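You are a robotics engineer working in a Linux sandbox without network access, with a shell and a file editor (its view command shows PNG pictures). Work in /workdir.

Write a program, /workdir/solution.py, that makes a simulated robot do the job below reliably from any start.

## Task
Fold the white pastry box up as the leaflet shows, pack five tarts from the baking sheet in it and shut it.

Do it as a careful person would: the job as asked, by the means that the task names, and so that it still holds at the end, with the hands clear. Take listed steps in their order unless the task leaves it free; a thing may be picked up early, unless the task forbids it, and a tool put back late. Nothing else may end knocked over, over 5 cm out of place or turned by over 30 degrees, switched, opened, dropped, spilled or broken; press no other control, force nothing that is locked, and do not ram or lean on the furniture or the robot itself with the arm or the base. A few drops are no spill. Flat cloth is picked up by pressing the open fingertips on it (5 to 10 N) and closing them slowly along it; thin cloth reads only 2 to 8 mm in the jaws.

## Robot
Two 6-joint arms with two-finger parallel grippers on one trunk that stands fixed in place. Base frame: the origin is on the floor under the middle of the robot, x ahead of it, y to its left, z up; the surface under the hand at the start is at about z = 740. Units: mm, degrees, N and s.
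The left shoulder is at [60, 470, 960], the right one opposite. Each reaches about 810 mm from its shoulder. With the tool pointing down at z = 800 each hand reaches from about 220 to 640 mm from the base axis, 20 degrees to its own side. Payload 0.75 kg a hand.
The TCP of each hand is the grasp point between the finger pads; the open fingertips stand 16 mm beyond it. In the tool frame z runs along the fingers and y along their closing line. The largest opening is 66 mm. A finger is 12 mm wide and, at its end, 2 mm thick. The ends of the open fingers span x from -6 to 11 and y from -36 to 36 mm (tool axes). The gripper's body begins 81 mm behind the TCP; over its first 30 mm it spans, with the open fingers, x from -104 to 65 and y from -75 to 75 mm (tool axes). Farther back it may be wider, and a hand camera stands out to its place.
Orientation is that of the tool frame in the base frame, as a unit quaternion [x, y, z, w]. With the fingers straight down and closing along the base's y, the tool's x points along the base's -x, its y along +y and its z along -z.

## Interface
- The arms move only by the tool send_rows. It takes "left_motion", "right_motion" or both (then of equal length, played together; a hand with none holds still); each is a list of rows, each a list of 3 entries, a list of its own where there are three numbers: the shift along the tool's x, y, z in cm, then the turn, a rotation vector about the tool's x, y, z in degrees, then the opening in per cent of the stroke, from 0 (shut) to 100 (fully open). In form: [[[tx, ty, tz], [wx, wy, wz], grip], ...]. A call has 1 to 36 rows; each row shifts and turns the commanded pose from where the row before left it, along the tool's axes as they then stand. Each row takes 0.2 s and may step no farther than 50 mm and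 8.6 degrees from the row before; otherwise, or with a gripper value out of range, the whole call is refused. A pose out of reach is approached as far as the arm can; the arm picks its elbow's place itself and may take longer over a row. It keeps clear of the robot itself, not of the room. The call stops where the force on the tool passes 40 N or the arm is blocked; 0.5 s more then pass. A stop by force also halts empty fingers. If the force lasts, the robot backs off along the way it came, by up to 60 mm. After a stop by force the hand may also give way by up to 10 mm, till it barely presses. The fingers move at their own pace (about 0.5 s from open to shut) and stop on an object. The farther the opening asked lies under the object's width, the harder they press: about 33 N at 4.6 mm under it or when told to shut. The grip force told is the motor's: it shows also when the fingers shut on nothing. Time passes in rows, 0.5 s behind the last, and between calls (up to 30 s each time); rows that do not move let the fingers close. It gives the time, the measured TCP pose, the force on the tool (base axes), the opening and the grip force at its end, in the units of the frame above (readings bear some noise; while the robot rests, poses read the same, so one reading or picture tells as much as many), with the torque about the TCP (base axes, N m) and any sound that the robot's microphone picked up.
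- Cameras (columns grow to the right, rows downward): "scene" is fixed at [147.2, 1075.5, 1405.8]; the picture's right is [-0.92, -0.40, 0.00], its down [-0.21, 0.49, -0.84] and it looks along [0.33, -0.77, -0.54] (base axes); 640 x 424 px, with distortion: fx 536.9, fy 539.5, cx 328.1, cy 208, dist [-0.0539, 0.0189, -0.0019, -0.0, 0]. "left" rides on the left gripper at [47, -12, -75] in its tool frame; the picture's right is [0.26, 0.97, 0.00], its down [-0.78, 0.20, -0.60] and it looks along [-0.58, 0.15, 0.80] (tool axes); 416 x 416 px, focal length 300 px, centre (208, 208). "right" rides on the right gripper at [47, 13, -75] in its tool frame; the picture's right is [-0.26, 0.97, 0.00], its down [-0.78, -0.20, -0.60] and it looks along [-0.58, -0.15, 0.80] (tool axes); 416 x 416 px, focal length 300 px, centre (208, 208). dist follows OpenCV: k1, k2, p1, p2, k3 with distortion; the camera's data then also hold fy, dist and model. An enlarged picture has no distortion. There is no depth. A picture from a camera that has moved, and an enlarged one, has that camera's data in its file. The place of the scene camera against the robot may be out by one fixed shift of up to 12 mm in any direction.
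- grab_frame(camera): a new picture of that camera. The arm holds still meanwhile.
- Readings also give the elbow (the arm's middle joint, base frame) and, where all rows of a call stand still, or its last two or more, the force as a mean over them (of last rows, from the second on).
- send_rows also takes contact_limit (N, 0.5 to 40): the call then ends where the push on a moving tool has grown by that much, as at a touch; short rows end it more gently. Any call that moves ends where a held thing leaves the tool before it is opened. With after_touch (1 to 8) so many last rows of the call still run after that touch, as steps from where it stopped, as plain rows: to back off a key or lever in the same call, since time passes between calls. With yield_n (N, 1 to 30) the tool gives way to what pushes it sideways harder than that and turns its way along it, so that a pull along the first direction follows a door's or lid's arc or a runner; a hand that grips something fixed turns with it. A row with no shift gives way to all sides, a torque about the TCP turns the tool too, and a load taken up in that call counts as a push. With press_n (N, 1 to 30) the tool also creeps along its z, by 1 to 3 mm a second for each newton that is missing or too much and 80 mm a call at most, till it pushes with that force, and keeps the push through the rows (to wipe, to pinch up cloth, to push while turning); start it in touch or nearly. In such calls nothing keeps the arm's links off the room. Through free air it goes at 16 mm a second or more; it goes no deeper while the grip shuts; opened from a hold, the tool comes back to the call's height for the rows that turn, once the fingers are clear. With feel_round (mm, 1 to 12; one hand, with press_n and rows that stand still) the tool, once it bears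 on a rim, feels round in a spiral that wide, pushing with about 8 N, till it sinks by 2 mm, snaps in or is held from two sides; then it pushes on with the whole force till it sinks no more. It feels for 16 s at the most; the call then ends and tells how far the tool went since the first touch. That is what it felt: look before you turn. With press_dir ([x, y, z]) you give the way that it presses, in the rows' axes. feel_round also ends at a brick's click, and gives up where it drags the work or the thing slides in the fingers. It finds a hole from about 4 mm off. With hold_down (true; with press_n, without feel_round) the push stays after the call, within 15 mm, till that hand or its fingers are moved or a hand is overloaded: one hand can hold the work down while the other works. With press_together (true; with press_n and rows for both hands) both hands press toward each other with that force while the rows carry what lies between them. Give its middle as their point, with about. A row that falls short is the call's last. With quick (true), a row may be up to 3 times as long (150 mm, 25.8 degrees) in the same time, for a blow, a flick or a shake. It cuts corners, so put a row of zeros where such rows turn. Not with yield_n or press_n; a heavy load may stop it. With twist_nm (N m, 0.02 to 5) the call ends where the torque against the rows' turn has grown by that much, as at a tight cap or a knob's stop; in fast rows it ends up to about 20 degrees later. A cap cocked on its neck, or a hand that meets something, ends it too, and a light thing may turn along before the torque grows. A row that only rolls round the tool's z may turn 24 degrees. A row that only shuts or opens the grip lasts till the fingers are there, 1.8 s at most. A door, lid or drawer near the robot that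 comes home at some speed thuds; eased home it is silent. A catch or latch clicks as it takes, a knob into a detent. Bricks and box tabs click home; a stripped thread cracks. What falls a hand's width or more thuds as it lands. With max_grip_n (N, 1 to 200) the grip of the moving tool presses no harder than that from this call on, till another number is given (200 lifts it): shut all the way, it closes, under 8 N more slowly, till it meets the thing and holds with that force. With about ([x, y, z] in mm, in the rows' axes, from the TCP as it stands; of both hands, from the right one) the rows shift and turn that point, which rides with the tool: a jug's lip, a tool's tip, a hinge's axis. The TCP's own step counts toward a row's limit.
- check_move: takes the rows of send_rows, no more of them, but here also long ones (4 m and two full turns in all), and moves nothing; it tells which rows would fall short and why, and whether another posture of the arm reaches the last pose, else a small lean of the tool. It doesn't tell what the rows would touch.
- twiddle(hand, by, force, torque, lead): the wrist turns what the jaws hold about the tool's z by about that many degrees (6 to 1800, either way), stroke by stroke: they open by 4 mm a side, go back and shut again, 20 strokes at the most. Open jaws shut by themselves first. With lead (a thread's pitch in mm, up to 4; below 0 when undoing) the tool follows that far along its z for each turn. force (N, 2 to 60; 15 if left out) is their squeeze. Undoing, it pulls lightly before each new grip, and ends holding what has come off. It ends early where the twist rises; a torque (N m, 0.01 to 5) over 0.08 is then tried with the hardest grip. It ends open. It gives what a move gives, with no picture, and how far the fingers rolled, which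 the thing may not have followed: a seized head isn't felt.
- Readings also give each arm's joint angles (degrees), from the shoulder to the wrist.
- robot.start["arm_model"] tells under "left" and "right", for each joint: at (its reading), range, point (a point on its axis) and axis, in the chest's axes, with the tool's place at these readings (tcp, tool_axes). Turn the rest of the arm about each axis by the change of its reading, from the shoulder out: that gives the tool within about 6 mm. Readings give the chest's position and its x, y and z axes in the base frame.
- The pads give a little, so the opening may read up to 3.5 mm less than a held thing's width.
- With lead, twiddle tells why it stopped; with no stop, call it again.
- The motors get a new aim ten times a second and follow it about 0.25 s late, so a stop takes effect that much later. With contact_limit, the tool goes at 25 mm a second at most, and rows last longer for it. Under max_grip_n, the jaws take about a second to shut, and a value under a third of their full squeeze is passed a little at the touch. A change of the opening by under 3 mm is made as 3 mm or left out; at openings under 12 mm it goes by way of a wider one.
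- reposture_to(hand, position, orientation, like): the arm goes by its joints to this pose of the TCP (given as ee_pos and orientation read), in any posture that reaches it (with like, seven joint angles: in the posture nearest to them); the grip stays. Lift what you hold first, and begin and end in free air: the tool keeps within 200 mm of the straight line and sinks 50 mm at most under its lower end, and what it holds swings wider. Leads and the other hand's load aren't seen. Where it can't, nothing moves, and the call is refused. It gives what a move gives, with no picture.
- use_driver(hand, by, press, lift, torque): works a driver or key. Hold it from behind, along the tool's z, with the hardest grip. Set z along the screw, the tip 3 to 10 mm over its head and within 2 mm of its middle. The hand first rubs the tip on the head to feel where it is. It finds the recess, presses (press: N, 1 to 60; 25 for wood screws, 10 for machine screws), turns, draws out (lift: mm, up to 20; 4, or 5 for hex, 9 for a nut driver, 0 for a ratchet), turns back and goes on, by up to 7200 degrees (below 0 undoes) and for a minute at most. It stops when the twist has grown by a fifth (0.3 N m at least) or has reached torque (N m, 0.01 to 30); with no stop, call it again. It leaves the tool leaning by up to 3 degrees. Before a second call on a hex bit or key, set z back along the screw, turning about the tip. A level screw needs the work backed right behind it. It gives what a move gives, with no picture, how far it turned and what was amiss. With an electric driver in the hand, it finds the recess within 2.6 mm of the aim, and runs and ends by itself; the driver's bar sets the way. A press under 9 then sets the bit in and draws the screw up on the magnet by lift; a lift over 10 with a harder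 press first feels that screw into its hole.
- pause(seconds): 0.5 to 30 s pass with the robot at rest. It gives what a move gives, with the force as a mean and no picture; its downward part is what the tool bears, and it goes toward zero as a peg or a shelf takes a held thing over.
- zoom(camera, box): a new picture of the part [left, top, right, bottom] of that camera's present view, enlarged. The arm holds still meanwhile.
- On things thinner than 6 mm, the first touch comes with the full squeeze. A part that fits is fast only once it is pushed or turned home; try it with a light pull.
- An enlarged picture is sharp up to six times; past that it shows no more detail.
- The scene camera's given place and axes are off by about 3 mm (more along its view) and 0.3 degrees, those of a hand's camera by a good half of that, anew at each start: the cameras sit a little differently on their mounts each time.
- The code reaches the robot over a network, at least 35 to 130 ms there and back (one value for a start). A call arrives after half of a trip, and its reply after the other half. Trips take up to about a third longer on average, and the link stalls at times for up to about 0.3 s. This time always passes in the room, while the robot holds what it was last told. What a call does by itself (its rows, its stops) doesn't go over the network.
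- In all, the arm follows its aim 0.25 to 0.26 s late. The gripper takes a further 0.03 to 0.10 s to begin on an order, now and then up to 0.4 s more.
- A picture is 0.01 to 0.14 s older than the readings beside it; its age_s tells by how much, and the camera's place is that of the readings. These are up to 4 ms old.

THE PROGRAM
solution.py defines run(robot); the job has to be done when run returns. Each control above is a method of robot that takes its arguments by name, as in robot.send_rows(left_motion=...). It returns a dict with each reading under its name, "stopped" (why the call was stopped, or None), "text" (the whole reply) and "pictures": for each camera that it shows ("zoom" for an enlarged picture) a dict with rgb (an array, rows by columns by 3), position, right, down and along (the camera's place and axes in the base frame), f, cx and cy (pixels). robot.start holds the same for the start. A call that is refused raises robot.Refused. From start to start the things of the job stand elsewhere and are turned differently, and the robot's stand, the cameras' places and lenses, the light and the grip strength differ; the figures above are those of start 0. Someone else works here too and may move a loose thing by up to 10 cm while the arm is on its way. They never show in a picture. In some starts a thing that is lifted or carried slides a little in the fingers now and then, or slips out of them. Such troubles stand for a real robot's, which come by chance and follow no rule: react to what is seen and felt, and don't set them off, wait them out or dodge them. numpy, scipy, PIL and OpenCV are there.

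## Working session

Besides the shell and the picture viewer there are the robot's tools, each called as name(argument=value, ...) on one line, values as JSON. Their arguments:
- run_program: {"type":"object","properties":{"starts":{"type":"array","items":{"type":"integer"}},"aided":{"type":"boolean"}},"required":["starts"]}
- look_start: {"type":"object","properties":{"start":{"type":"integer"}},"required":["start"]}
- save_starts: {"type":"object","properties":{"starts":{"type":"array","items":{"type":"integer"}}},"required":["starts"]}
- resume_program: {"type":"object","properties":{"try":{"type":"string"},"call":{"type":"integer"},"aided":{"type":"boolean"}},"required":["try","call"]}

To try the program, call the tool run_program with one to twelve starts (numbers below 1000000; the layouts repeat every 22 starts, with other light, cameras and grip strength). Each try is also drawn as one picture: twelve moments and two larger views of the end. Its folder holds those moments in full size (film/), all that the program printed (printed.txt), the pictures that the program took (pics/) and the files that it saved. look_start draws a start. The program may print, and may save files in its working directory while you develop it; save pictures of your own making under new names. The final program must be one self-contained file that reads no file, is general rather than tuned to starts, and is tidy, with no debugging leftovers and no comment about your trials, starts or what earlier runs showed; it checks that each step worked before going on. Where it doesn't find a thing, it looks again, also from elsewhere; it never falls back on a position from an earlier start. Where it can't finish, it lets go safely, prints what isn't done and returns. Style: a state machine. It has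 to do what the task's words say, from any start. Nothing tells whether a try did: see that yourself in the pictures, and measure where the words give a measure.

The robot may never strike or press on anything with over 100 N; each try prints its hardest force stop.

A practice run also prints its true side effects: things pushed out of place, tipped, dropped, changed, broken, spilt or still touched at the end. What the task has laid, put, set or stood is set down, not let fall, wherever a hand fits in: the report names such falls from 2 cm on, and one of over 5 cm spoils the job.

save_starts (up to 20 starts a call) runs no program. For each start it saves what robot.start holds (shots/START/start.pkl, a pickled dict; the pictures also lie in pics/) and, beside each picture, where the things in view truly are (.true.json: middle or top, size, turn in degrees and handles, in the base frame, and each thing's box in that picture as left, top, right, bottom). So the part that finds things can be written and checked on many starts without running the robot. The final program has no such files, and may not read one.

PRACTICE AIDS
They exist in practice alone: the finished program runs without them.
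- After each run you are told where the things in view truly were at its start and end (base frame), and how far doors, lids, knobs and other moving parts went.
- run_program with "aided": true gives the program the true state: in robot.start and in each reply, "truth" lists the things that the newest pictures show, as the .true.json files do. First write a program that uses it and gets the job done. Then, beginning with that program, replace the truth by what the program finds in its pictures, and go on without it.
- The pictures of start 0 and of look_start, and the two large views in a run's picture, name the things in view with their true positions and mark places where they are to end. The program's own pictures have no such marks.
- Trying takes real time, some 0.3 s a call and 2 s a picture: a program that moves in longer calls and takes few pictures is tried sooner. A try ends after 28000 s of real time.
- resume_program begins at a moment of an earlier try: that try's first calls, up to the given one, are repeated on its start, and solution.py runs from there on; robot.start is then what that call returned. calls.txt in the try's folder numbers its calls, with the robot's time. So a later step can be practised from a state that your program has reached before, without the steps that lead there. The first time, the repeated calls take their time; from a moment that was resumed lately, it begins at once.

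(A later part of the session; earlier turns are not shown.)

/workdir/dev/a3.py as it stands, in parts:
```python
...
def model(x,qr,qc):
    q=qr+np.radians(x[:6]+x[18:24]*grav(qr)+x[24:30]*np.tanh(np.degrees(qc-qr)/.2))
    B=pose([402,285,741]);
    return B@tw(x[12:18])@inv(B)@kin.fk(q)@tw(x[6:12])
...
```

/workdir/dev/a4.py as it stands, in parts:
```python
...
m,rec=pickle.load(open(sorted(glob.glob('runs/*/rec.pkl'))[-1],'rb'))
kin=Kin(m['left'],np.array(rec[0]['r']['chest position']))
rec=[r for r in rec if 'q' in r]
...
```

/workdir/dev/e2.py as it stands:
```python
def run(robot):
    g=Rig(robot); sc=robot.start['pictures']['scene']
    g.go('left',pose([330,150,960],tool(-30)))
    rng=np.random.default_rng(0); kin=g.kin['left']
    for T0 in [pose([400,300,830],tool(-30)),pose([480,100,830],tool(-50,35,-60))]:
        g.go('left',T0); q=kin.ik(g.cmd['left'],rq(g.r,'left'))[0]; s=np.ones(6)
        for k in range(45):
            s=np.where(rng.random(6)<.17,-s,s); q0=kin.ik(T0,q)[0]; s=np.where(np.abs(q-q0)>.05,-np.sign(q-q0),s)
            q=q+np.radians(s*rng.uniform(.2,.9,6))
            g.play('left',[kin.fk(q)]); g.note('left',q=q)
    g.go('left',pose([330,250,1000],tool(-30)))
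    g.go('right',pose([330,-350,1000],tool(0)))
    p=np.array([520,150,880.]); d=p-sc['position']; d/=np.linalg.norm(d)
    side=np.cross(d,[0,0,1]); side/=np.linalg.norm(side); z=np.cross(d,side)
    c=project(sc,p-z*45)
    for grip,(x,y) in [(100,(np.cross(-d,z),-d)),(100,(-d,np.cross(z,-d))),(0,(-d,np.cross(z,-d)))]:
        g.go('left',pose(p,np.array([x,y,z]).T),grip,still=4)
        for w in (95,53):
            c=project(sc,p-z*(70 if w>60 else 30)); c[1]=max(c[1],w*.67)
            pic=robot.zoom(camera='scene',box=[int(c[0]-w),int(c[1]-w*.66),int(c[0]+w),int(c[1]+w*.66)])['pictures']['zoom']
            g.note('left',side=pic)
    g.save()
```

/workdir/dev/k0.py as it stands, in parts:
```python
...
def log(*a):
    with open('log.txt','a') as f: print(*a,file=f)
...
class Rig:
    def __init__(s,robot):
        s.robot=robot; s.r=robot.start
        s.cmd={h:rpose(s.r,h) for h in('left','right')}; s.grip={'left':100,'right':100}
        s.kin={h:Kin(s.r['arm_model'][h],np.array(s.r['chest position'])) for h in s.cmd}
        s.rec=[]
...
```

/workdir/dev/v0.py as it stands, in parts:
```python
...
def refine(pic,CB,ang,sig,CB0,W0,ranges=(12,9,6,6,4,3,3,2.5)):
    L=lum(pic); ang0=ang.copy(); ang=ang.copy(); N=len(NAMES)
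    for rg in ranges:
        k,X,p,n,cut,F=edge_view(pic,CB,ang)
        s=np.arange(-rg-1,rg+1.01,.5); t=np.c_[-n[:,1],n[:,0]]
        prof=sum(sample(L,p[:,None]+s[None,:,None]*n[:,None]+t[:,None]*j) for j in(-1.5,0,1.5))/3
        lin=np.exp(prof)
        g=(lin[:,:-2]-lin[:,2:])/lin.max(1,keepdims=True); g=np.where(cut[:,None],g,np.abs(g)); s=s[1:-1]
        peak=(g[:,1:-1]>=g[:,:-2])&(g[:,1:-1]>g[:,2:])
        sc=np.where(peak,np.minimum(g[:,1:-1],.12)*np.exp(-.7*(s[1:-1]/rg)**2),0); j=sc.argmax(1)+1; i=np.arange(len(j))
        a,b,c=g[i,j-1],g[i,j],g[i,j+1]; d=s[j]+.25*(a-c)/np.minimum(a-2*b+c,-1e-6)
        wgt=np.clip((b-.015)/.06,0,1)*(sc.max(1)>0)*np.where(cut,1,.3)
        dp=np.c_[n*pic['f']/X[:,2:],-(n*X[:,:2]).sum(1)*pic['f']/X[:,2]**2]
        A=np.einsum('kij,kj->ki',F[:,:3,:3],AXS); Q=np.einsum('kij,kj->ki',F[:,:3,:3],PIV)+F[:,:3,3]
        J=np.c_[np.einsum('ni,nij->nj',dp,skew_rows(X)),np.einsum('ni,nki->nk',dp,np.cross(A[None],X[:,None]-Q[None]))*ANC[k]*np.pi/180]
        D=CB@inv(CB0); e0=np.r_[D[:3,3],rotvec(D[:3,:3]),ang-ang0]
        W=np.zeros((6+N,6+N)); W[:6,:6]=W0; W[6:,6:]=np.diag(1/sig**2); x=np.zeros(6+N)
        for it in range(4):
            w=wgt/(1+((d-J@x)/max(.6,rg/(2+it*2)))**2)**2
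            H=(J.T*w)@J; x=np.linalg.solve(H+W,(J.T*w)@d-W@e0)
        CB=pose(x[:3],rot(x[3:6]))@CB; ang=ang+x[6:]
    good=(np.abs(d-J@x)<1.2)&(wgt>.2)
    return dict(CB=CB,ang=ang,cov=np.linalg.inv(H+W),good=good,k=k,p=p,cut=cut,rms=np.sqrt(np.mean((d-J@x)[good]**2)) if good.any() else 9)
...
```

View /workdir/dev/v.png

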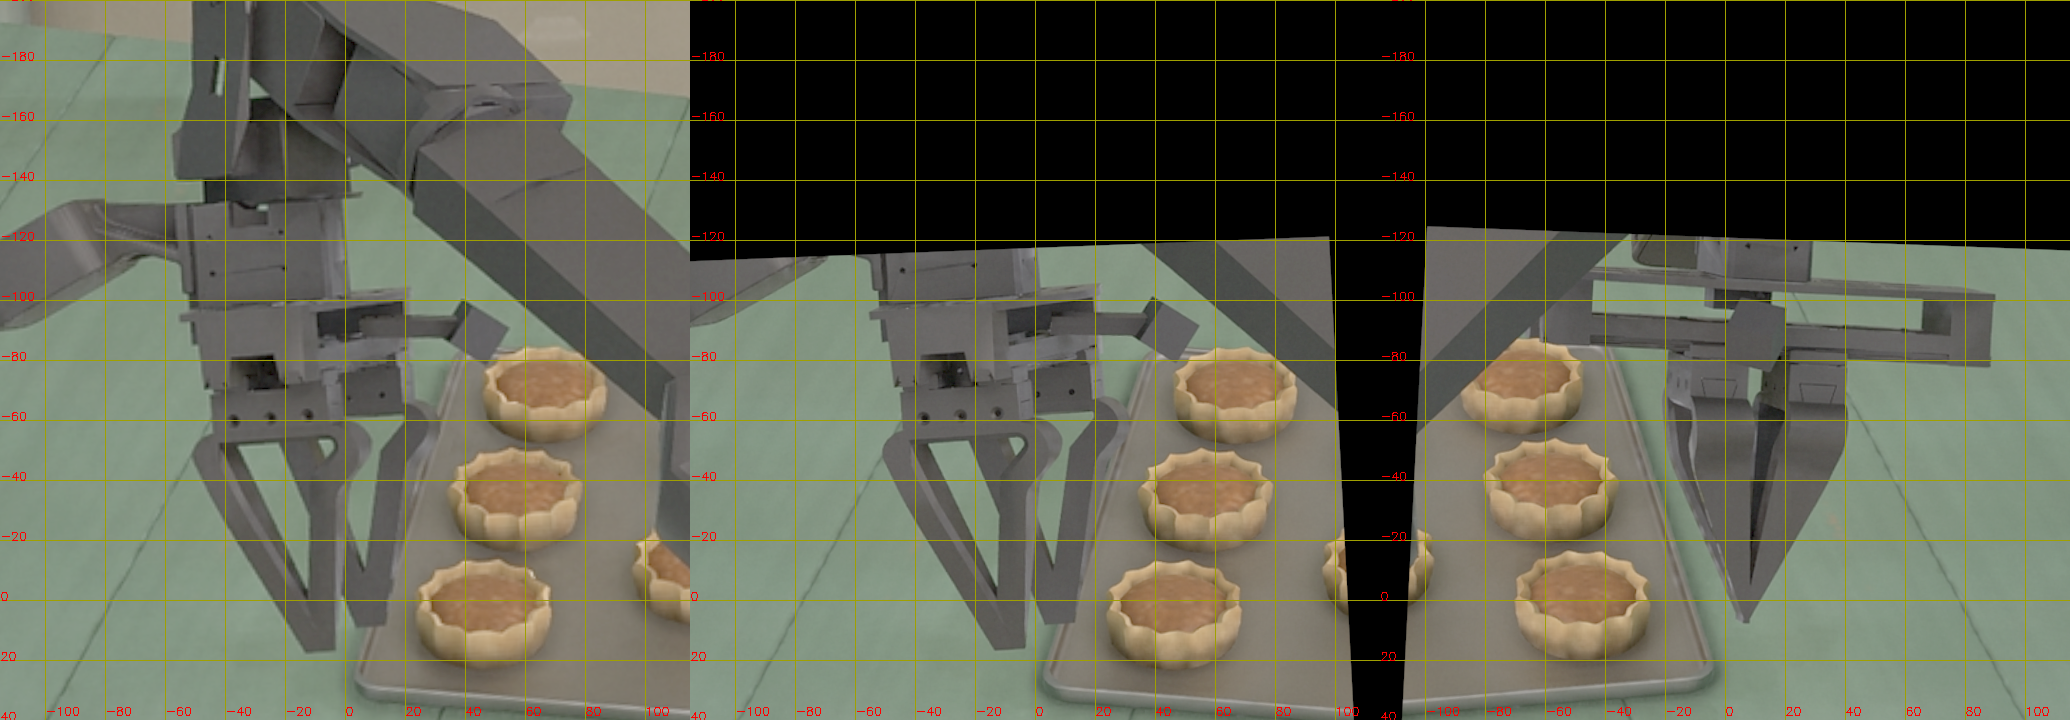

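```bash
cd /workdir
mkdir -p src; cat > src/a_geometry.py <<'EOF'
"""Fold the pastry box, pack five tarts in it and shut it.

Lengths are in mm and crease angles in degrees. The box frame lies in the middle of the floor panel:
u points to the lid, v to the left, w up.
"""
import cv2
import numpy as np
from scipy.spatial.transform import Rotation

TABLE = 740.0
HANDS = ('left', 'right')


# ---------------------------------------------------------------- geometry

def rot(vector):
    return Rotation.from_rotvec(vector).as_matrix()


def rotvec(matrix):
    return Rotation.from_matrix(matrix).as_rotvec()


def rx(degrees):
    return rot([np.radians(degrees), 0, 0])


def ry(degrees):
    return rot([0, np.radians(degrees), 0])


def rz(degrees):
    return rot([0, 0, np.radians(degrees)])


def pose(place=(0, 0, 0), turn=np.eye(3)):
    T = np.eye(4)
    T[:3, :3], T[:3, 3] = turn, place
    return T


def inv(T):
    return pose(-T[:3, :3].T @ T[:3, 3], T[:3, :3].T)


def apply(T, points):
    return np.asarray(points, float) @ T[:3, :3].T + T[:3, 3]


def from_twist(x):
    return pose(x[:3], rot(x[3:6]))


def to_twist(T):
    return np.r_[T[:3, 3], rotvec(T[:3, :3])]


def from_axes(place, x, y, z):
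    return pose(place, Rotation.from_matrix(np.array([x, y, z], float).T).as_matrix())


def tool(yaw=0, lean=0, toward=0):
    """Fingers down and turned by yaw, then leaning so that they point toward the given bearing."""
    return rz(toward) @ ry(-lean) @ rz(yaw - toward) @ np.diag([-1.0, 1, -1])


def between(A, B, mm, degrees):
    """Even steps from pose A (left out) to pose B."""
    shift, turn = B[:3, 3] - A[:3, 3], rotvec(A[:3, :3].T @ B[:3, :3])
    n = int(max(1, np.ceil(np.linalg.norm(shift) / mm), np.ceil(np.degrees(np.linalg.norm(turn)) / degrees)))
    return [pose(A[:3, 3] + shift * k / n, A[:3, :3] @ rot(turn * k / n)) for k in range(1, n + 1)]


class Kinematics:
    """One arm's joints, as its motors read them."""
    JOINTS = [0, 1, 3, 4, 5, 6]

    def __init__(self, model, chest):
        self.home = np.radians(model['at'])[self.JOINTS]
        self.limits = np.radians(model['range'])[self.JOINTS]
        self.points = np.array(model['point'])[self.JOINTS] + chest
        axes = np.array(model['axis'])[self.JOINTS]
        self.axes = axes / np.linalg.norm(axes, axis=1)[:, None]
        self.tcp = from_axes(np.array(model['tcp']) + chest, *model['tool_axes'])

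    def chain(self, q):
        """The tool's pose, with each joint's place and axis."""
        T, points, axes = np.eye(4), [], []
        for point, axis, R in zip(self.points, self.axes, rot(self.axes * (q - self.home)[:, None])):
            points.append(apply(T, point))
            axes.append(T[:3, :3] @ axis)
            T = T @ pose(point - R @ point, R)
        return T @ self.tcp, np.array(points), np.array(axes)

    def forward(self, q):
        return self.chain(q)[0]

    def jacobian(self, q):
        T, points, axes = self.chain(q)
        return T, np.vstack([np.cross(axes, T[:3, 3] - points).T, axes.T])

    def inverse(self, goal, q):
        """The joint angles nearest to q that reach the goal, and by how much they miss it."""
        weight = np.array([1, 1, 1, 200, 200, 200.0])
        for _ in range(30):
            T, J = self.jacobian(q)
            miss = np.r_[goal[:3, 3] - T[:3, 3], rotvec(goal[:3, :3] @ T[:3, :3].T)] * weight
            if np.linalg.norm(miss) < 0.03:
                break
            J = J * weight[:, None]
            step = np.linalg.solve(J.T @ J + 25 * np.eye(6), J.T @ miss)
            q = np.clip(q + step * min(1, 0.4 / np.abs(step).max()), *self.limits.T)
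        return q, np.linalg.norm(miss)


# ---------------------------------------------------------------- the blank

def mirrored(outline):
    return [(u, -v) for u, v in outline[::-1]]


def whole(half):
    return half + mirrored(half)


HALF_CARD = 1.5
SIDE = [(71, 99), (71, 144), (-71, 144), (-71, 99)]
FRONT_EAR = [(-71, 102.3), (-71, 142.4), (-109.5, 142.4), (-129.3, 132.4), (-129.3, 102.3)]
BACK_EAR = [(71, 142.4), (71, 102.3), (123.5, 102.3), (123.5, 132.4), (103.5, 142.4)]
WING = [(250.2, 94.5), (236.4, 131.2), (166.7, 131.2), (152, 124), (140.5, 116.5), (132.4, 109), (127.5, 101),
        (125.7, 94.5)]
INNER = [(-126, 96.5), (-168.8, 93.7), (-168.8, 71.5), (-171.8, 70), (-171.8, 38.7), (-168.8, 37)]
SLOT = [(-69.5, 36.3), (-69.5, 72.8), (-65, 72.8), (-65, 36.3)]
# name: the panel it hangs on, a point of its crease, the crease's axis, its outline in the flat blank
PANELS = {
    'floor': (None, (0, 0), (1, 0), whole([(74, 99), (-74, 99)])),
    'sideL': ('floor', (0, 99), (1, 0), SIDE),
    'sideR': ('floor', (0, -99), (-1, 0), mirrored(SIDE)),
    'earFL': ('sideL', (-71, 0), (0, 1), FRONT_EAR),
    'earFR': ('sideR', (-71, 0), (0, 1), mirrored(FRONT_EAR)),
    'earBL': ('sideL', (71, 0), (0, -1), BACK_EAR),
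    'earBR': ('sideR', (71, 0), (0, -1), mirrored(BACK_EAR)),
    'front': ('floor', (-74, 0), (0, 1), whole([(-74, 100.5), (-119, 100.5)])),
    'top': ('front', (-119, 0), (0, 1), whole([(-119, 96.5), (-126, 96.5)])),
    'inner': ('top', (-126, 0), (0, 1), whole(INNER)),
    'back': ('floor', (74, 0), (0, -1), whole([(119.5, 99.2), (74, 99.2)])),
    'lid': ('back', (119.5, 0), (0, -1), whole([(257, 94.5), (119.5, 94.5)])),
    'flap': ('lid', (257, 0), (0, -1), whole([(294.2, 77.6), (257, 89)])),
    'wingL': ('lid', (0, 94.5), (1, 0), WING),
    'wingR': ('lid', (0, -94.5), (-1, 0), mirrored(WING)),
}
INDEX = {name: i for i, name in enumerate(PANELS)}
PARENT = [INDEX.get(panel[0], -1) for panel in PANELS.values()]
PIVOTS = np.array([panel[1] + (0,) for panel in PANELS.values()], float)
AXES = np.array([panel[2] + (0,) for panel in PANELS.values()], float)
MASK_ORIGIN = (180, 150)


def blank_tables():
    """Which creases carry each panel, each panel's mask, and samples of all outlines.

    A sample holds its panel, its place, its tangent, its outward normal and the panel across a crease (or -1).
    """
    carried = np.zeros((len(PANELS), len(PANELS)), bool)
    masks = np.zeros((len(PANELS), 300, 480), np.uint8)
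    for i, panel in enumerate(PANELS.values()):
        cv2.fillPoly(masks[i], [np.int32((np.array(panel[3]) + MASK_ORIGIN) * 16)], 1, shift=4)
        if i:
            carried[i] = carried[PARENT[i]]
            carried[i, i] = True
    samples = []
    for i, panel in enumerate(PANELS.values()):
        joined = [j for j in range(len(PANELS)) if PARENT[j] == i or PARENT[i] == j]
        for loop in [panel[3]] + ([] if i else [SLOT, mirrored(SLOT)]):
            for a, b in zip(np.array(loop, float), np.roll(loop, -1, 0)):
                length = np.linalg.norm(b - a)
                tangent, count = (b - a) / length, int(length / 4)
                outward = np.array([tangent[1], -tangent[0]])
                for k in range(count):
                    place = a + (b - a) * (k + 0.5) / count
                    col, row = np.round(place + 1.2 * outward + MASK_ORIGIN).astype(int)
                    across = [j for j in joined if masks[j, row, col]] + [-1]
                    samples.append([i, *place, *tangent, *outward, across[0]])
    return carried, masks, np.array(samples)


CARRIED, MASKS, SAMPLES = blank_tables()


def panel_frames(angles):
    """Each panel's move from the flat blank to its folded place, in the box frame."""
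    turns = rot(AXES * np.radians(angles)[:, None])
    frames = [np.eye(4)]
    for i in range(1, len(PANELS)):
        frames.append(frames[PARENT[i]] @ pose(PIVOTS[i] - turns[i] @ PIVOTS[i], turns[i]))
    return np.array(frames)


def hidden(frames, eye, points, owners):
    """Which points some panel other than their own hides from the eye."""
    result = np.zeros(len(points), bool)
    for i, frame in enumerate(frames):
        local, e = apply(inv(frame), points), apply(inv(frame), eye)
        for w in (-1.2, 1.2):
            t = (w - local[:, 2]) / (e[2] - local[:, 2] + 1e-9)
            hit = local[:, :2] + t[:, None] * (e[:2] - local[:, :2]) + MASK_ORIGIN
            near = (t > 0.006) & (t < 1) & (owners != i) & (hit > 0).all(1) & (hit < (479, 299)).all(1)
            col, row = np.round(hit[near]).astype(int).T
            result[near] |= MASKS[i, row, col] > 0
    return result


def visible_edges(angles, eye):
    """Outline samples that the eye sees: panel, place, tangent, outward normal, and whether the edge is cut."""
    frames = panel_frames(angles)
    panel, across = SAMPLES[:, 0].astype(int), SAMPLES[:, 7].astype(int)
    height = np.einsum('ki,ki->k', frames[:, :3, 2], eye - frames[:, :3, 3])
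    face = np.sign(height)
    crease, bend = across >= 0, angles[np.maximum(panel, across)]
    shared = crease & (face[panel] == face[across])
    inset = shared * face[panel] * HALF_CARD * np.tan(np.radians(np.clip(bend, -90, 90)) / 2)
    flat = np.c_[SAMPLES[:, 1:3] - SAMPLES[:, 5:7] * inset[:, None], face[panel] * HALF_CARD]
    R = frames[panel, :3, :3]
    points = np.einsum('nij,nj->ni', R, flat) + frames[panel, :3, 3]
    keep = ~crease | ((np.abs(bend) > 35) & (~shared | (panel > across)))
    keep &= np.abs(height[panel]) > 0.1 * np.linalg.norm(eye - points, axis=1)
    keep[keep] = ~hidden(frames, eye, points[keep], panel[keep])
    tangent = np.einsum('nij,nj->ni', R[:, :, :2], SAMPLES[:, 3:5])
    outward = np.einsum('nij,nj->ni', R[:, :, :2], SAMPLES[:, 5:7])
    return panel[keep], points[keep], tangent[keep], outward[keep], ~crease[keep]

EOF
cat > src/b_vision.py <<'EOF'

# ---------------------------------------------------------------- pictures

def sample(image, pixels):
    pixels = pixels.astype(np.float32)
    return cv2.remap(image, pixels[..., 0], pixels[..., 1], cv2.INTER_LINEAR, borderMode=cv2.BORDER_REPLICATE)


class View:
    """A picture, with the measures that tell how well a model's edges lie on it."""

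    def __init__(self, camera, picture):
        self.camera, self.rgb = camera, picture['rgb']
        self.told = from_axes(picture['position'], picture['right'], picture['down'], picture['along'])
        self.focal = np.array([picture['f'], picture.get('fy', picture['f'])])
        self.centre = np.array([picture['cx'], picture['cy']]) - 0.5
        self.size = np.array(self.rgb.shape[1::-1])
        if 'dist' in picture:
            K = np.array([[self.focal[0], 0, self.centre[0]], [0, self.focal[1], self.centre[1]], [0, 0, 1]])
            self.rgb = cv2.undistort(self.rgb, K, np.array(picture['dist'], float))
        self.light = cv2.GaussianBlur(self.rgb[..., 0].astype(np.float32) + 12, (0, 0), 0.7)
        smooth = cv2.GaussianBlur(np.log(self.light), (0, 0), 2.0)
        slope = np.dstack([cv2.Sobel(smooth, cv2.CV_32F, 1, 0), cv2.Sobel(smooth, cv2.CV_32F, 0, 1)]) / 8
        self.slope = slope / np.maximum(np.linalg.norm(slope, axis=2, keepdims=True), 0.03)
        self.slope[[0, -1]] = self.slope[:, [0, -1]] = 0

    def pixels(self, points):
        return points[..., :2] / np.maximum(points[..., 2:], 1) * self.focal + self.centre

    def inside(self, points, margin=3):
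        pixels = self.pixels(points)
        return (points[..., 2] > 25) & (pixels > margin).all(-1) & (pixels < self.size - 1 - margin).all(-1)

    def normals(self, points, tangent, outward):
        pixels = self.pixels(points)
        along, out = self.pixels(points + tangent) - pixels, self.pixels(points + outward) - pixels
        normal = along[..., ::-1] * (1, -1) / (np.linalg.norm(along, axis=-1, keepdims=True) + 1e-9)
        return normal * np.sign((normal * out).sum(-1, keepdims=True))

    def edges(self, box, angles):
        """The model's edge samples in the picture, for the box's pose in the camera's frame."""
        panel, points, tangent, outward, cut = visible_edges(angles, inv(box)[:3, 3])
        points, tangent, outward = apply(box, points), tangent @ box[:3, :3].T, outward @ box[:3, :3].T
        keep = self.inside(points)
        return panel[keep], points[keep], tangent[keep], outward[keep], cut[keep]

    def support(self, points, tangent, outward):
        """From 0 to 1 for each sample: how plainly the picture turns darker outward there."""
        fall = -(sample(self.slope, self.pixels(points)) * self.normals(points, tangent, outward)).sum(-1)
        return np.clip(fall, 0, 1) ** 4

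    def best_move(self, box, angles, moves):
        """The one of these moves (in the camera's frame) that lays the cut edges best on the picture."""
        _, points, tangent, outward, cut = self.edges(box, angles)
        pick = np.nonzero(cut)[0][::max(1, cut.sum() // 150)]
        if not len(pick):
            return np.eye(4)
        R = moves[:, :3, :3].transpose(0, 2, 1)
        score = self.support(points[pick] @ R + moves[:, None, :3, 3], tangent[pick] @ R, outward[pick] @ R)
        return moves[score.sum(1).argmax()]

    def offsets(self, pixels, normal, cut, reach):
        """How far along each normal the picture's edge lies, and how much that counts."""
        steps = np.arange(-reach - 1, reach + 1.01, 0.5)
        line = pixels[:, None] + steps[:, None] * normal[:, None]
        profile = sum(sample(self.light, line + k * normal[:, None, ::-1] * (1, -1)) for k in (-1.5, 0, 1.5))
        fall = (profile[:, :-2] - profile[:, 2:]) / profile.max(1, keepdims=True)
        fall, steps = np.where(cut[:, None], fall, np.abs(fall)), steps[2:-2]
        before, here, after = fall[:, :-2], fall[:, 1:-1], fall[:, 2:]
        merit = ((here >= before) & (here > after)) * np.minimum(here, 0.12) * np.exp(-0.7 * (steps / reach) ** 2)
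        best = np.arange(len(pixels)), merit.argmax(1)
        a, b, c = before[best], here[best], after[best]
        offset = steps[best[1]] + np.clip(0.25 * (a - c) / np.minimum(a - 2 * b + c, -1e-6), -0.5, 0.5)
        return offset, np.clip((b - 0.015) / 0.06, 0, 1) * (merit[best] > 0) * np.where(cut, 1, 0.3)

    def fit(self, box, angles, prior_box, prior_angles, prior_information):
        """Pull the model's edges onto the picture's. Gives pose, angles, their information and the matches."""
        for reach in (9, 6, 6, 4, 3, 3, 2.5):
            panel, points, tangent, outward, cut = self.edges(box, angles)
            if len(panel) < 10:
                return None
            normal = self.normals(points, tangent, outward)
            offset, weight = self.offsets(self.pixels(points), normal, cut, reach)
            pull = normal * self.focal / points[:, 2:]
            pull = np.c_[pull, -(pull * points[:, :2]).sum(1) / points[:, 2]]
            frames = box @ panel_frames(angles)
            axes = np.einsum('kij,kj->ki', frames[:, :3, :3], AXES)
            pivots = np.einsum('kij,kj->ki', frames[:, :3, :3], PIVOTS) + frames[:, :3, 3]
            swing = np.einsum('ni,nki->nk', pull, np.cross(axes, points[:, None] - pivots)) * CARRIED[panel]
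            J = np.c_[pull, np.cross(points, pull), np.radians(swing)]
            strayed = np.r_[to_twist(box @ inv(prior_box)), angles - prior_angles]
            step = np.zeros(J.shape[1])
            for k in (2, 4, 6, 8):
                trust = J.T * weight / (1 + ((offset - J @ step) / max(0.6, reach / k)) ** 2) ** 2
                step = np.linalg.solve(trust @ J + prior_information, trust @ offset - prior_information @ strayed)
            box, angles = from_twist(step) @ box, angles + step[6:]
        matched = (np.abs(offset - J @ step) < 1.2) & (weight > 0.2)
        return Fit(box, angles, trust @ J, panel, self.pixels(points), matched)

    def from_above(self, camera, height, low, high, cell):
        """The picture laid on a level plane (rows along y, columns along x), and where it has data."""
        x, y = np.meshgrid(np.arange(low[0], high[0], cell), np.arange(low[1], high[1], cell))
        points = apply(inv(camera), np.dstack([x, y, np.full(x.shape, height)]))
        return sample(self.rgb, self.pixels(points)).astype(np.float32), self.inside(points)


class Fit:
    def __init__(self, box, angles, information, panel, pixels, matched):
        self.box, self.angles, self.information = box, angles, information
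        self.panel, self.pixels, self.matched = panel, pixels, matched

    def count(self, name):
        return int(self.matched[self.panel == INDEX[name]].sum())


def find_blank(view, camera):
    """The flat blank's x, y and heading anywhere on the table, with the share of its outline that shows."""
    low, high, cell, radius = np.array([-150, -650]), np.array([1050, 950]), 4.0, 80
    top, seen = view.from_above(camera, TABLE + 2 * HALF_CARD, low, high, cell)
    top = cv2.GaussianBlur(top, (0, 0), 0.8) + 8
    greenness = np.log(top[..., 1] ** 2 / (top[..., 0] * top[..., 2]))
    green = (seen & (greenness > 0.3)).astype(np.float32)
    pale = (seen & (greenness < 0.3) & (top[..., 0] > 1.3 * np.median(top[..., 0][green > 0]))).astype(np.float32)
    shape = MASKS.max(0)
    best = (-np.inf,)
    for heading in range(-180, 180, 3):
        A = rz(heading)[:2, :2] / cell
        body = cv2.warpAffine(shape, np.c_[A, radius - A @ MASK_ORIGIN], (2 * radius + 1,) * 2)
        near = np.ones((7, 7), np.uint8)
        inner, outer = np.float32(body - cv2.erode(body, near)), np.float32(cv2.dilate(body, near) - body)
        score = cv2.filter2D(pale - green, -1, inner - outer + 0.15 * body, borderType=cv2.BORDER_CONSTANT)
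        score /= (inner + outer + 0.15 * body).sum()
        row, col = np.unravel_index(score.argmax(), score.shape)
        best = max(best, (float(score[row, col]), low[0] + col * cell, low[1] + row * cell, heading))
    return best[1:], best[0]


# ---------------------------------------------------------------- what is known

class Belief:
    """A Kalman filter over the errors of arms and cameras, the box's pose and its creases' angles."""
    OFFSETS = {'left': slice(0, 6), 'right': slice(15, 21)}
    BASE = {'left': slice(6, 9), 'right': slice(21, 24)}
    MOUNT = {'left': slice(9, 15), 'right': slice(24, 30), 'scene': slice(30, 36)}
    BOX, ANGLES = slice(36, 42), slice(42, 42 + len(PANELS))
    VIEW_NOISE = np.r_[[0.3] * 3, np.radians([0.07] * 3), [0.3] * len(PANELS)]

    def __init__(self, start):
        chest = np.array(start['chest position'])
        self.arms = {hand: Kinematics(start['arm_model'][hand], chest) for hand in HANDS}
        self.mounts = {hand: inv(self.arms[hand].tcp) @ View(hand, start['pictures'][hand]).told for hand in HANDS}
        arm = np.r_[np.radians([1, 1, 1, 2, 3, 3]), [4] * 3, [1.7] * 3, np.radians([0.2] * 3)]
        spread = np.r_[arm, arm, [8] * 3, np.radians([0.35] * 3), 1, 1, 0.05, 0.01, 0.01, 1, [0.01] * len(PANELS)]
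        self.x, self.P = np.zeros(len(spread)), np.diag(spread ** 2)
        self.x[self.BOX][2] = TABLE + HALF_CARD

    def tool_pose(self, hand, q, x=None):
        x = self.x if x is None else x
        return pose(x[self.BASE[hand]]) @ self.arms[hand].forward(q + x[self.OFFSETS[hand]])

    def joints_for(self, hand, goal, near):
        offsets = self.x[self.OFFSETS[hand]]
        q, miss = self.arms[hand].inverse(pose(-self.x[self.BASE[hand]]) @ goal, near + offsets)
        return q - offsets, miss

    def camera_pose(self, view, q, x=None):
        x = self.x if x is None else x
        mounted = view.told if q is None else self.tool_pose(view.camera, q, x) @ self.mounts[view.camera]
        return mounted @ from_twist(x[self.MOUNT[view.camera]])

    def box_pose(self, x=None):
        b = (self.x if x is None else x)[self.BOX]
        return pose(b[:3], rz(b[5]) @ ry(b[4]) @ rx(b[3]))

    @property
    def angles(self):
        return self.x[self.ANGLES]

    def angle(self, name):
        return self.angles[INDEX[name]]

    def _reset(self, i, value, spread):
        self.x[i], self.P[i], self.P[:, i] = value, 0, 0
        self.P[i, i] = spread ** 2

    def expect_box(self, x, y, heading, mm, degrees):
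        for k, value, spread in ((0, x, mm), (1, y, mm), (5, heading, degrees)):
            self._reset(self.BOX.start + k, value, spread)

    def doubt_box(self, mm, degrees):
        for k, spread in ((0, mm), (1, mm), (5, degrees)):
            self.P[self.BOX.start + k, self.BOX.start + k] += spread ** 2

    def expect_angle(self, name, value, spread):
        self._reset(self.ANGLES.start + INDEX[name], value, spread)

    def _seen_box(self, view, q, x):
        return inv(self.camera_pose(view, q, x)) @ self.box_pose(x)

    def _sensitivity(self, view, q, x):
        back = inv(self._seen_box(view, q, x))
        H = np.zeros((6 + len(PANELS), len(x)))
        H[6:, self.ANGLES] = np.eye(len(PANELS))
        for i, nudge in enumerate(np.eye(len(x))[:self.ANGLES.start] * 1e-5):
            H[:6, i] = to_twist(self._seen_box(view, q, x + nudge) @ back) / 1e-5
        return H

    def _search_turn(self, view, box, span):
        steps = np.arange(-span, span + 0.01, 0.7)
        turns = rot(np.radians([(a, b, c) for a in steps for b in steps for c in steps[::3]]))
        wrist = np.array([0, 0, -60.0])
        moves = np.array([pose(wrist - R @ wrist, R) for R in turns])
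        return view.best_move(box, self.angles, moves) @ box

    def _search_place(self, view, box, mm, degrees):
        cell = max(1.5, mm / 14)
        shifts, turns = np.arange(-mm, mm + 0.01, cell), np.arange(-degrees, degrees + 0.01, cell / 2)
        moves = np.array([pose(turn=rz(turn)) for turn in turns])[:, None].repeat(len(shifts) ** 2, 1)
        moves[:, :, :2, 3] = np.dstack(np.meshgrid(shifts, shifts)).reshape(-1, 2)
        return view.best_move(box, self.angles, box @ moves.reshape(-1, 4, 4) @ inv(box)) @ box

    def _search_angle(self, view, box, angles, i, span):
        best = (0, angles[i])
        for value in self.angles[i] + np.arange(-span, span + 0.01, 2.0):
            trial = angles.copy()
            trial[i] = value
            panel, points, tangent, outward, cut = view.edges(box, trial)
            own = cut & CARRIED[panel, i]
            if own.sum() > 3:
                support = view.support(points[None, own], tangent[None, own], outward[None, own])
                best = max(best, ((support - 0.15).sum() - ((value - self.angles[i]) / span) ** 2, value))
        angles[i] = best[1]

    def measure(self, view, q):
        """Fit the box to a picture, searching first along whatever is in doubt."""
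        prior = self._seen_box(view, q, self.x)
        H = self._sensitivity(view, q, self.x)
        S = H @ self.P @ H.T + np.diag(self.VIEW_NOISE ** 2)
        spread = np.sqrt(np.diag(self.P))
        box, angles = prior, self.angles.copy()
        tilt = np.degrees(np.sqrt(np.diag(H[3:6, :36] @ self.P[:36, :36] @ H[3:6, :36].T))).max()
        if tilt > 1.2:
            box = self._search_turn(view, box, 8.4)
        elif spread[self.BOX][:2].max() > 3.5:
            box = self._search_place(view, box, 2 * spread[self.BOX][:2].max(), 2 * spread[self.BOX][5])
        for i in np.nonzero(spread[self.ANGLES] > 4)[0]:
            self._search_angle(view, box, angles, i, 2 * spread[self.ANGLES][i])
        return view.fit(box, angles, prior, self.angles.copy(), np.linalg.inv(S))

    def absorb(self, view, q, fit):
        """Take a fit into the filter."""
        x = self.x
        for _ in range(2):
            H = self._sensitivity(view, q, x)
            S = H @ self.P @ H.T + np.diag(self.VIEW_NOISE ** 2)
            gain = self.P @ H.T @ np.linalg.inv(S)
            surprise = np.r_[to_twist(fit.box @ inv(self._seen_box(view, q, x))), fit.angles - x[self.ANGLES]]
            x = self.x + gain @ (surprise + H @ (x - self.x))
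        P = self.P - gain @ (S - np.linalg.inv(np.linalg.inv(S) + fit.information)) @ gain.T
        self.x, self.P = x, (P + P.T) / 2

EOF
cat > dev/a5.py <<'EOF'
exec(open('src/a_geometry.py').read()); exec(open('src/b_vision.py').read())
import pickle, json, time
np.set_printoptions(precision=2,suppress=True,linewidth=200)
for i in range(20):
    s=pickle.load(open(f'shots/{i}/start.pkl','rb')); t=time.time()
    b=[x for c in ('scene','left','right') for x in json.load(open(f'shots/{i}/pics/000_{c}.true.json'))['things'] if x['name']=='white pastry box'][0]
    v=View('scene',s['pictures']['scene']); p,sc=find_blank(v,v.told)
    bel=Belief(s); bel.expect_box(*p,8,3); f=bel.measure(v,None); bel.absorb(v,None,f); o=[f.matched.sum()]
    e0=bel.x[bel.BOX][[0,1,5]]-[*b['centre'][:2],b['yaw']+90]
    vl=View('left',s['pictures']['left']); f=bel.measure(vl,bel.arms['left'].home)
    if f: bel.absorb(vl,bel.arms['left'].home,f); o+=[f.matched.sum(),len(f.matched)]
    print(i,'%.2f'%sc,np.array(p)-[*b['centre'][:2],b['yaw']+90],e0,np.array(o),np.degrees(bel.x[:6]),'%.1fs'%(time.time()-t))
print(bel.mounts)
EOF
python3 dev/a5.py
```

```text
0 0.68 [  1. -16.   1.] [-1.69 -9.59 -0.07] [436 273 305] [ 0.17  0.03 -0.09  2.6  -2.45  2.37] 1.4s
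1 0.78 [  0. -15.   0.] [ -1.73 -10.06   0.07] [498 304 382] [ 0.96 -0.15 -0.24 -0.06 -1.63 -2.33] 1.1s
2 0.72 [  7. -19.  -2.] [  5.75 -12.97  -0.21] [467 344 373] [-0.09  0.73 -0.38  2.83  1.15 -3.8 ] 1.2s
3 0.75 [  1. -14.   1.] [ 1.58 -7.25 -0.06] [437 440 504] [-0.26  0.12 -0.31  1.77  1.44 -1.5 ] 1.1s
4 0.78 [17. -1.  0.] [11.69  3.46  0.1 ] [466 286 316] [-0.37  0.65 -0.15 -1.73 -0.58 -0.47] 1.3s
5 0.75 [ 10. -10.  -1.] [ 2.77 -3.45  0.28] [466 335 413] [-0.13  0.31 -0.09  0.91 -0.14 -5.84] 1.2s
6 0.81 [  5. -12.   0.] [ 3.12 -9.   -0.05] [496 282 337] [ 0.87  0.57 -0.16 -2.21 -2.71 -0.12] 1.2s
7 0.75 [7. 3. 1.] [5.61 3.66 0.46] [447 350 386] [ 0.13 -0.01 -0.04 -2.45  0.66  0.35] 1.1s
8 0.63 [ -2. -10.  -2.] [-5.01 -4.9  -0.8 ] [407 267 290] [ 0.3  -0.32 -0.14  1.48 -0.47  0.94] 1.2s
9 0.54 [-2. -3.  1.] [-3.08  1.2  -0.21] [343 192 205] [ 0.02  0.08  0.14 -1.83  0.97  1.81] 1.3s
10 0.67 [  3. -21.   1.] [ -2.28 -10.64   0.38] [428 336 399] [ 0.42  0.21 -0.26  0.62 -0.97  2.39] 1.2s
11 0.68 [3. 5. 0.] [3.35 4.92 0.88] [387 379 406] [-0.63 -0.11 -0.04 -0.1   1.48  1.56] 1.4s
12 0.74 [ 6. -9.  0.] [ 3.4  -3.28 -0.29] [475 217 249] [ 0.11  0.46 -0.12 -1.47  0.64 -1.75] 1.3s
13 0.62 [ 2. -7. -1.] [ 2.16 -5.05 -0.38] [390 207 238] [-0.02  0.57 -0.19 -2.04  2.93 -1.44] 1.5s
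14 0.63 [ 9. 10.  0.] [ 4.68  5.77 -0.39] [371 235 257] [-0.43 -0.1  -0.03  0.06 -0.61  1.54] 1.4s
15 0.67 [12. -3.  0.] [10.88 -2.75  0.81] [392 335 340] [-1.63  0.57 -0.06  3.98 -0.19  6.57] 1.3s
16 0.75 [10. -4. -1.] [4.23 1.08 0.  ] [443 259 303] [-0.87  0.33  0.    0.88  1.83  2.22] 1.4s
17 0.58 [ 6. -2.  0.] [ 2.66 -3.11 -0.28] [357 233 277] [-0.08  0.15 -0.07  0.09  1.49 -0.35] 1.2s
18 0.60 [ 18. -21.   0.] [ 12.69 -10.6    0.15] [367 269 287] [-0.51  0.67 -0.33  0.19 -0.13  2.25] 1.4s
19 0.76 [-2.  4. -1.] [-2.11  3.52 -0.05] [449 238 268] [ 0.28 -0.14  0.16 -0.48 -0.99 -0.03] 1.2s
{'left': array([[  0.26,  -0.78,  -0.58,  46.67],
       [  0.97,   0.21,   0.15, -12.24],
       [  0.  ,  -0.6 ,   0.8 , -75.58],
       [  0.  ,   0.  ,   0.  ,   1.  ]]), 'right': array([[ -0.26,  -0.78,  -0.58,  46.98],
       [  0.97,  -0.21,  -0.15,  12.57],
       [  0.  ,  -0.6 ,   0.8 , -76.25],
       [  0.  ,   0.  ,   0.  ,   1.  ]])}
```

```bash
cd /workdir; cat > dev/a6.py <<'EOF'
exec(open('src/a_geometry.py').read()); exec(open('src/b_vision.py').read())
import pickle
ims=[]
for i in range(20):
    s=pickle.load(open(f'shots/{i}/start.pkl','rb')); v=View('scene',s['pictures']['scene'])
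    top,seen=v.from_above(v.told,740,(0,-500),(1000,900),3.0); top=(top*seen[...,None]).astype(np.uint8)
    for x in range(0,1000,200): cv2.line(top,(x//3,0),(x//3,466),(255,255,0))
    for y in range(-400,900,200): cv2.line(top,(0,(y+500)//3),(333,(y+500)//3),(255,255,0) if y else (255,0,0))
    top=np.ascontiguousarray(top.transpose(1,0,2)[::-1,::-1]); cv2.putText(top,str(i),(5,20),0,.7,(255,255,255),2)
    ims.append(top[...,::-1])
cv2.imwrite('dev/v.png',np.vstack([np.hstack(ims[k:k+4]) for k in range(0,20,4)]))
EOF
python3 dev/a6.py
```

```text
(no output)
```

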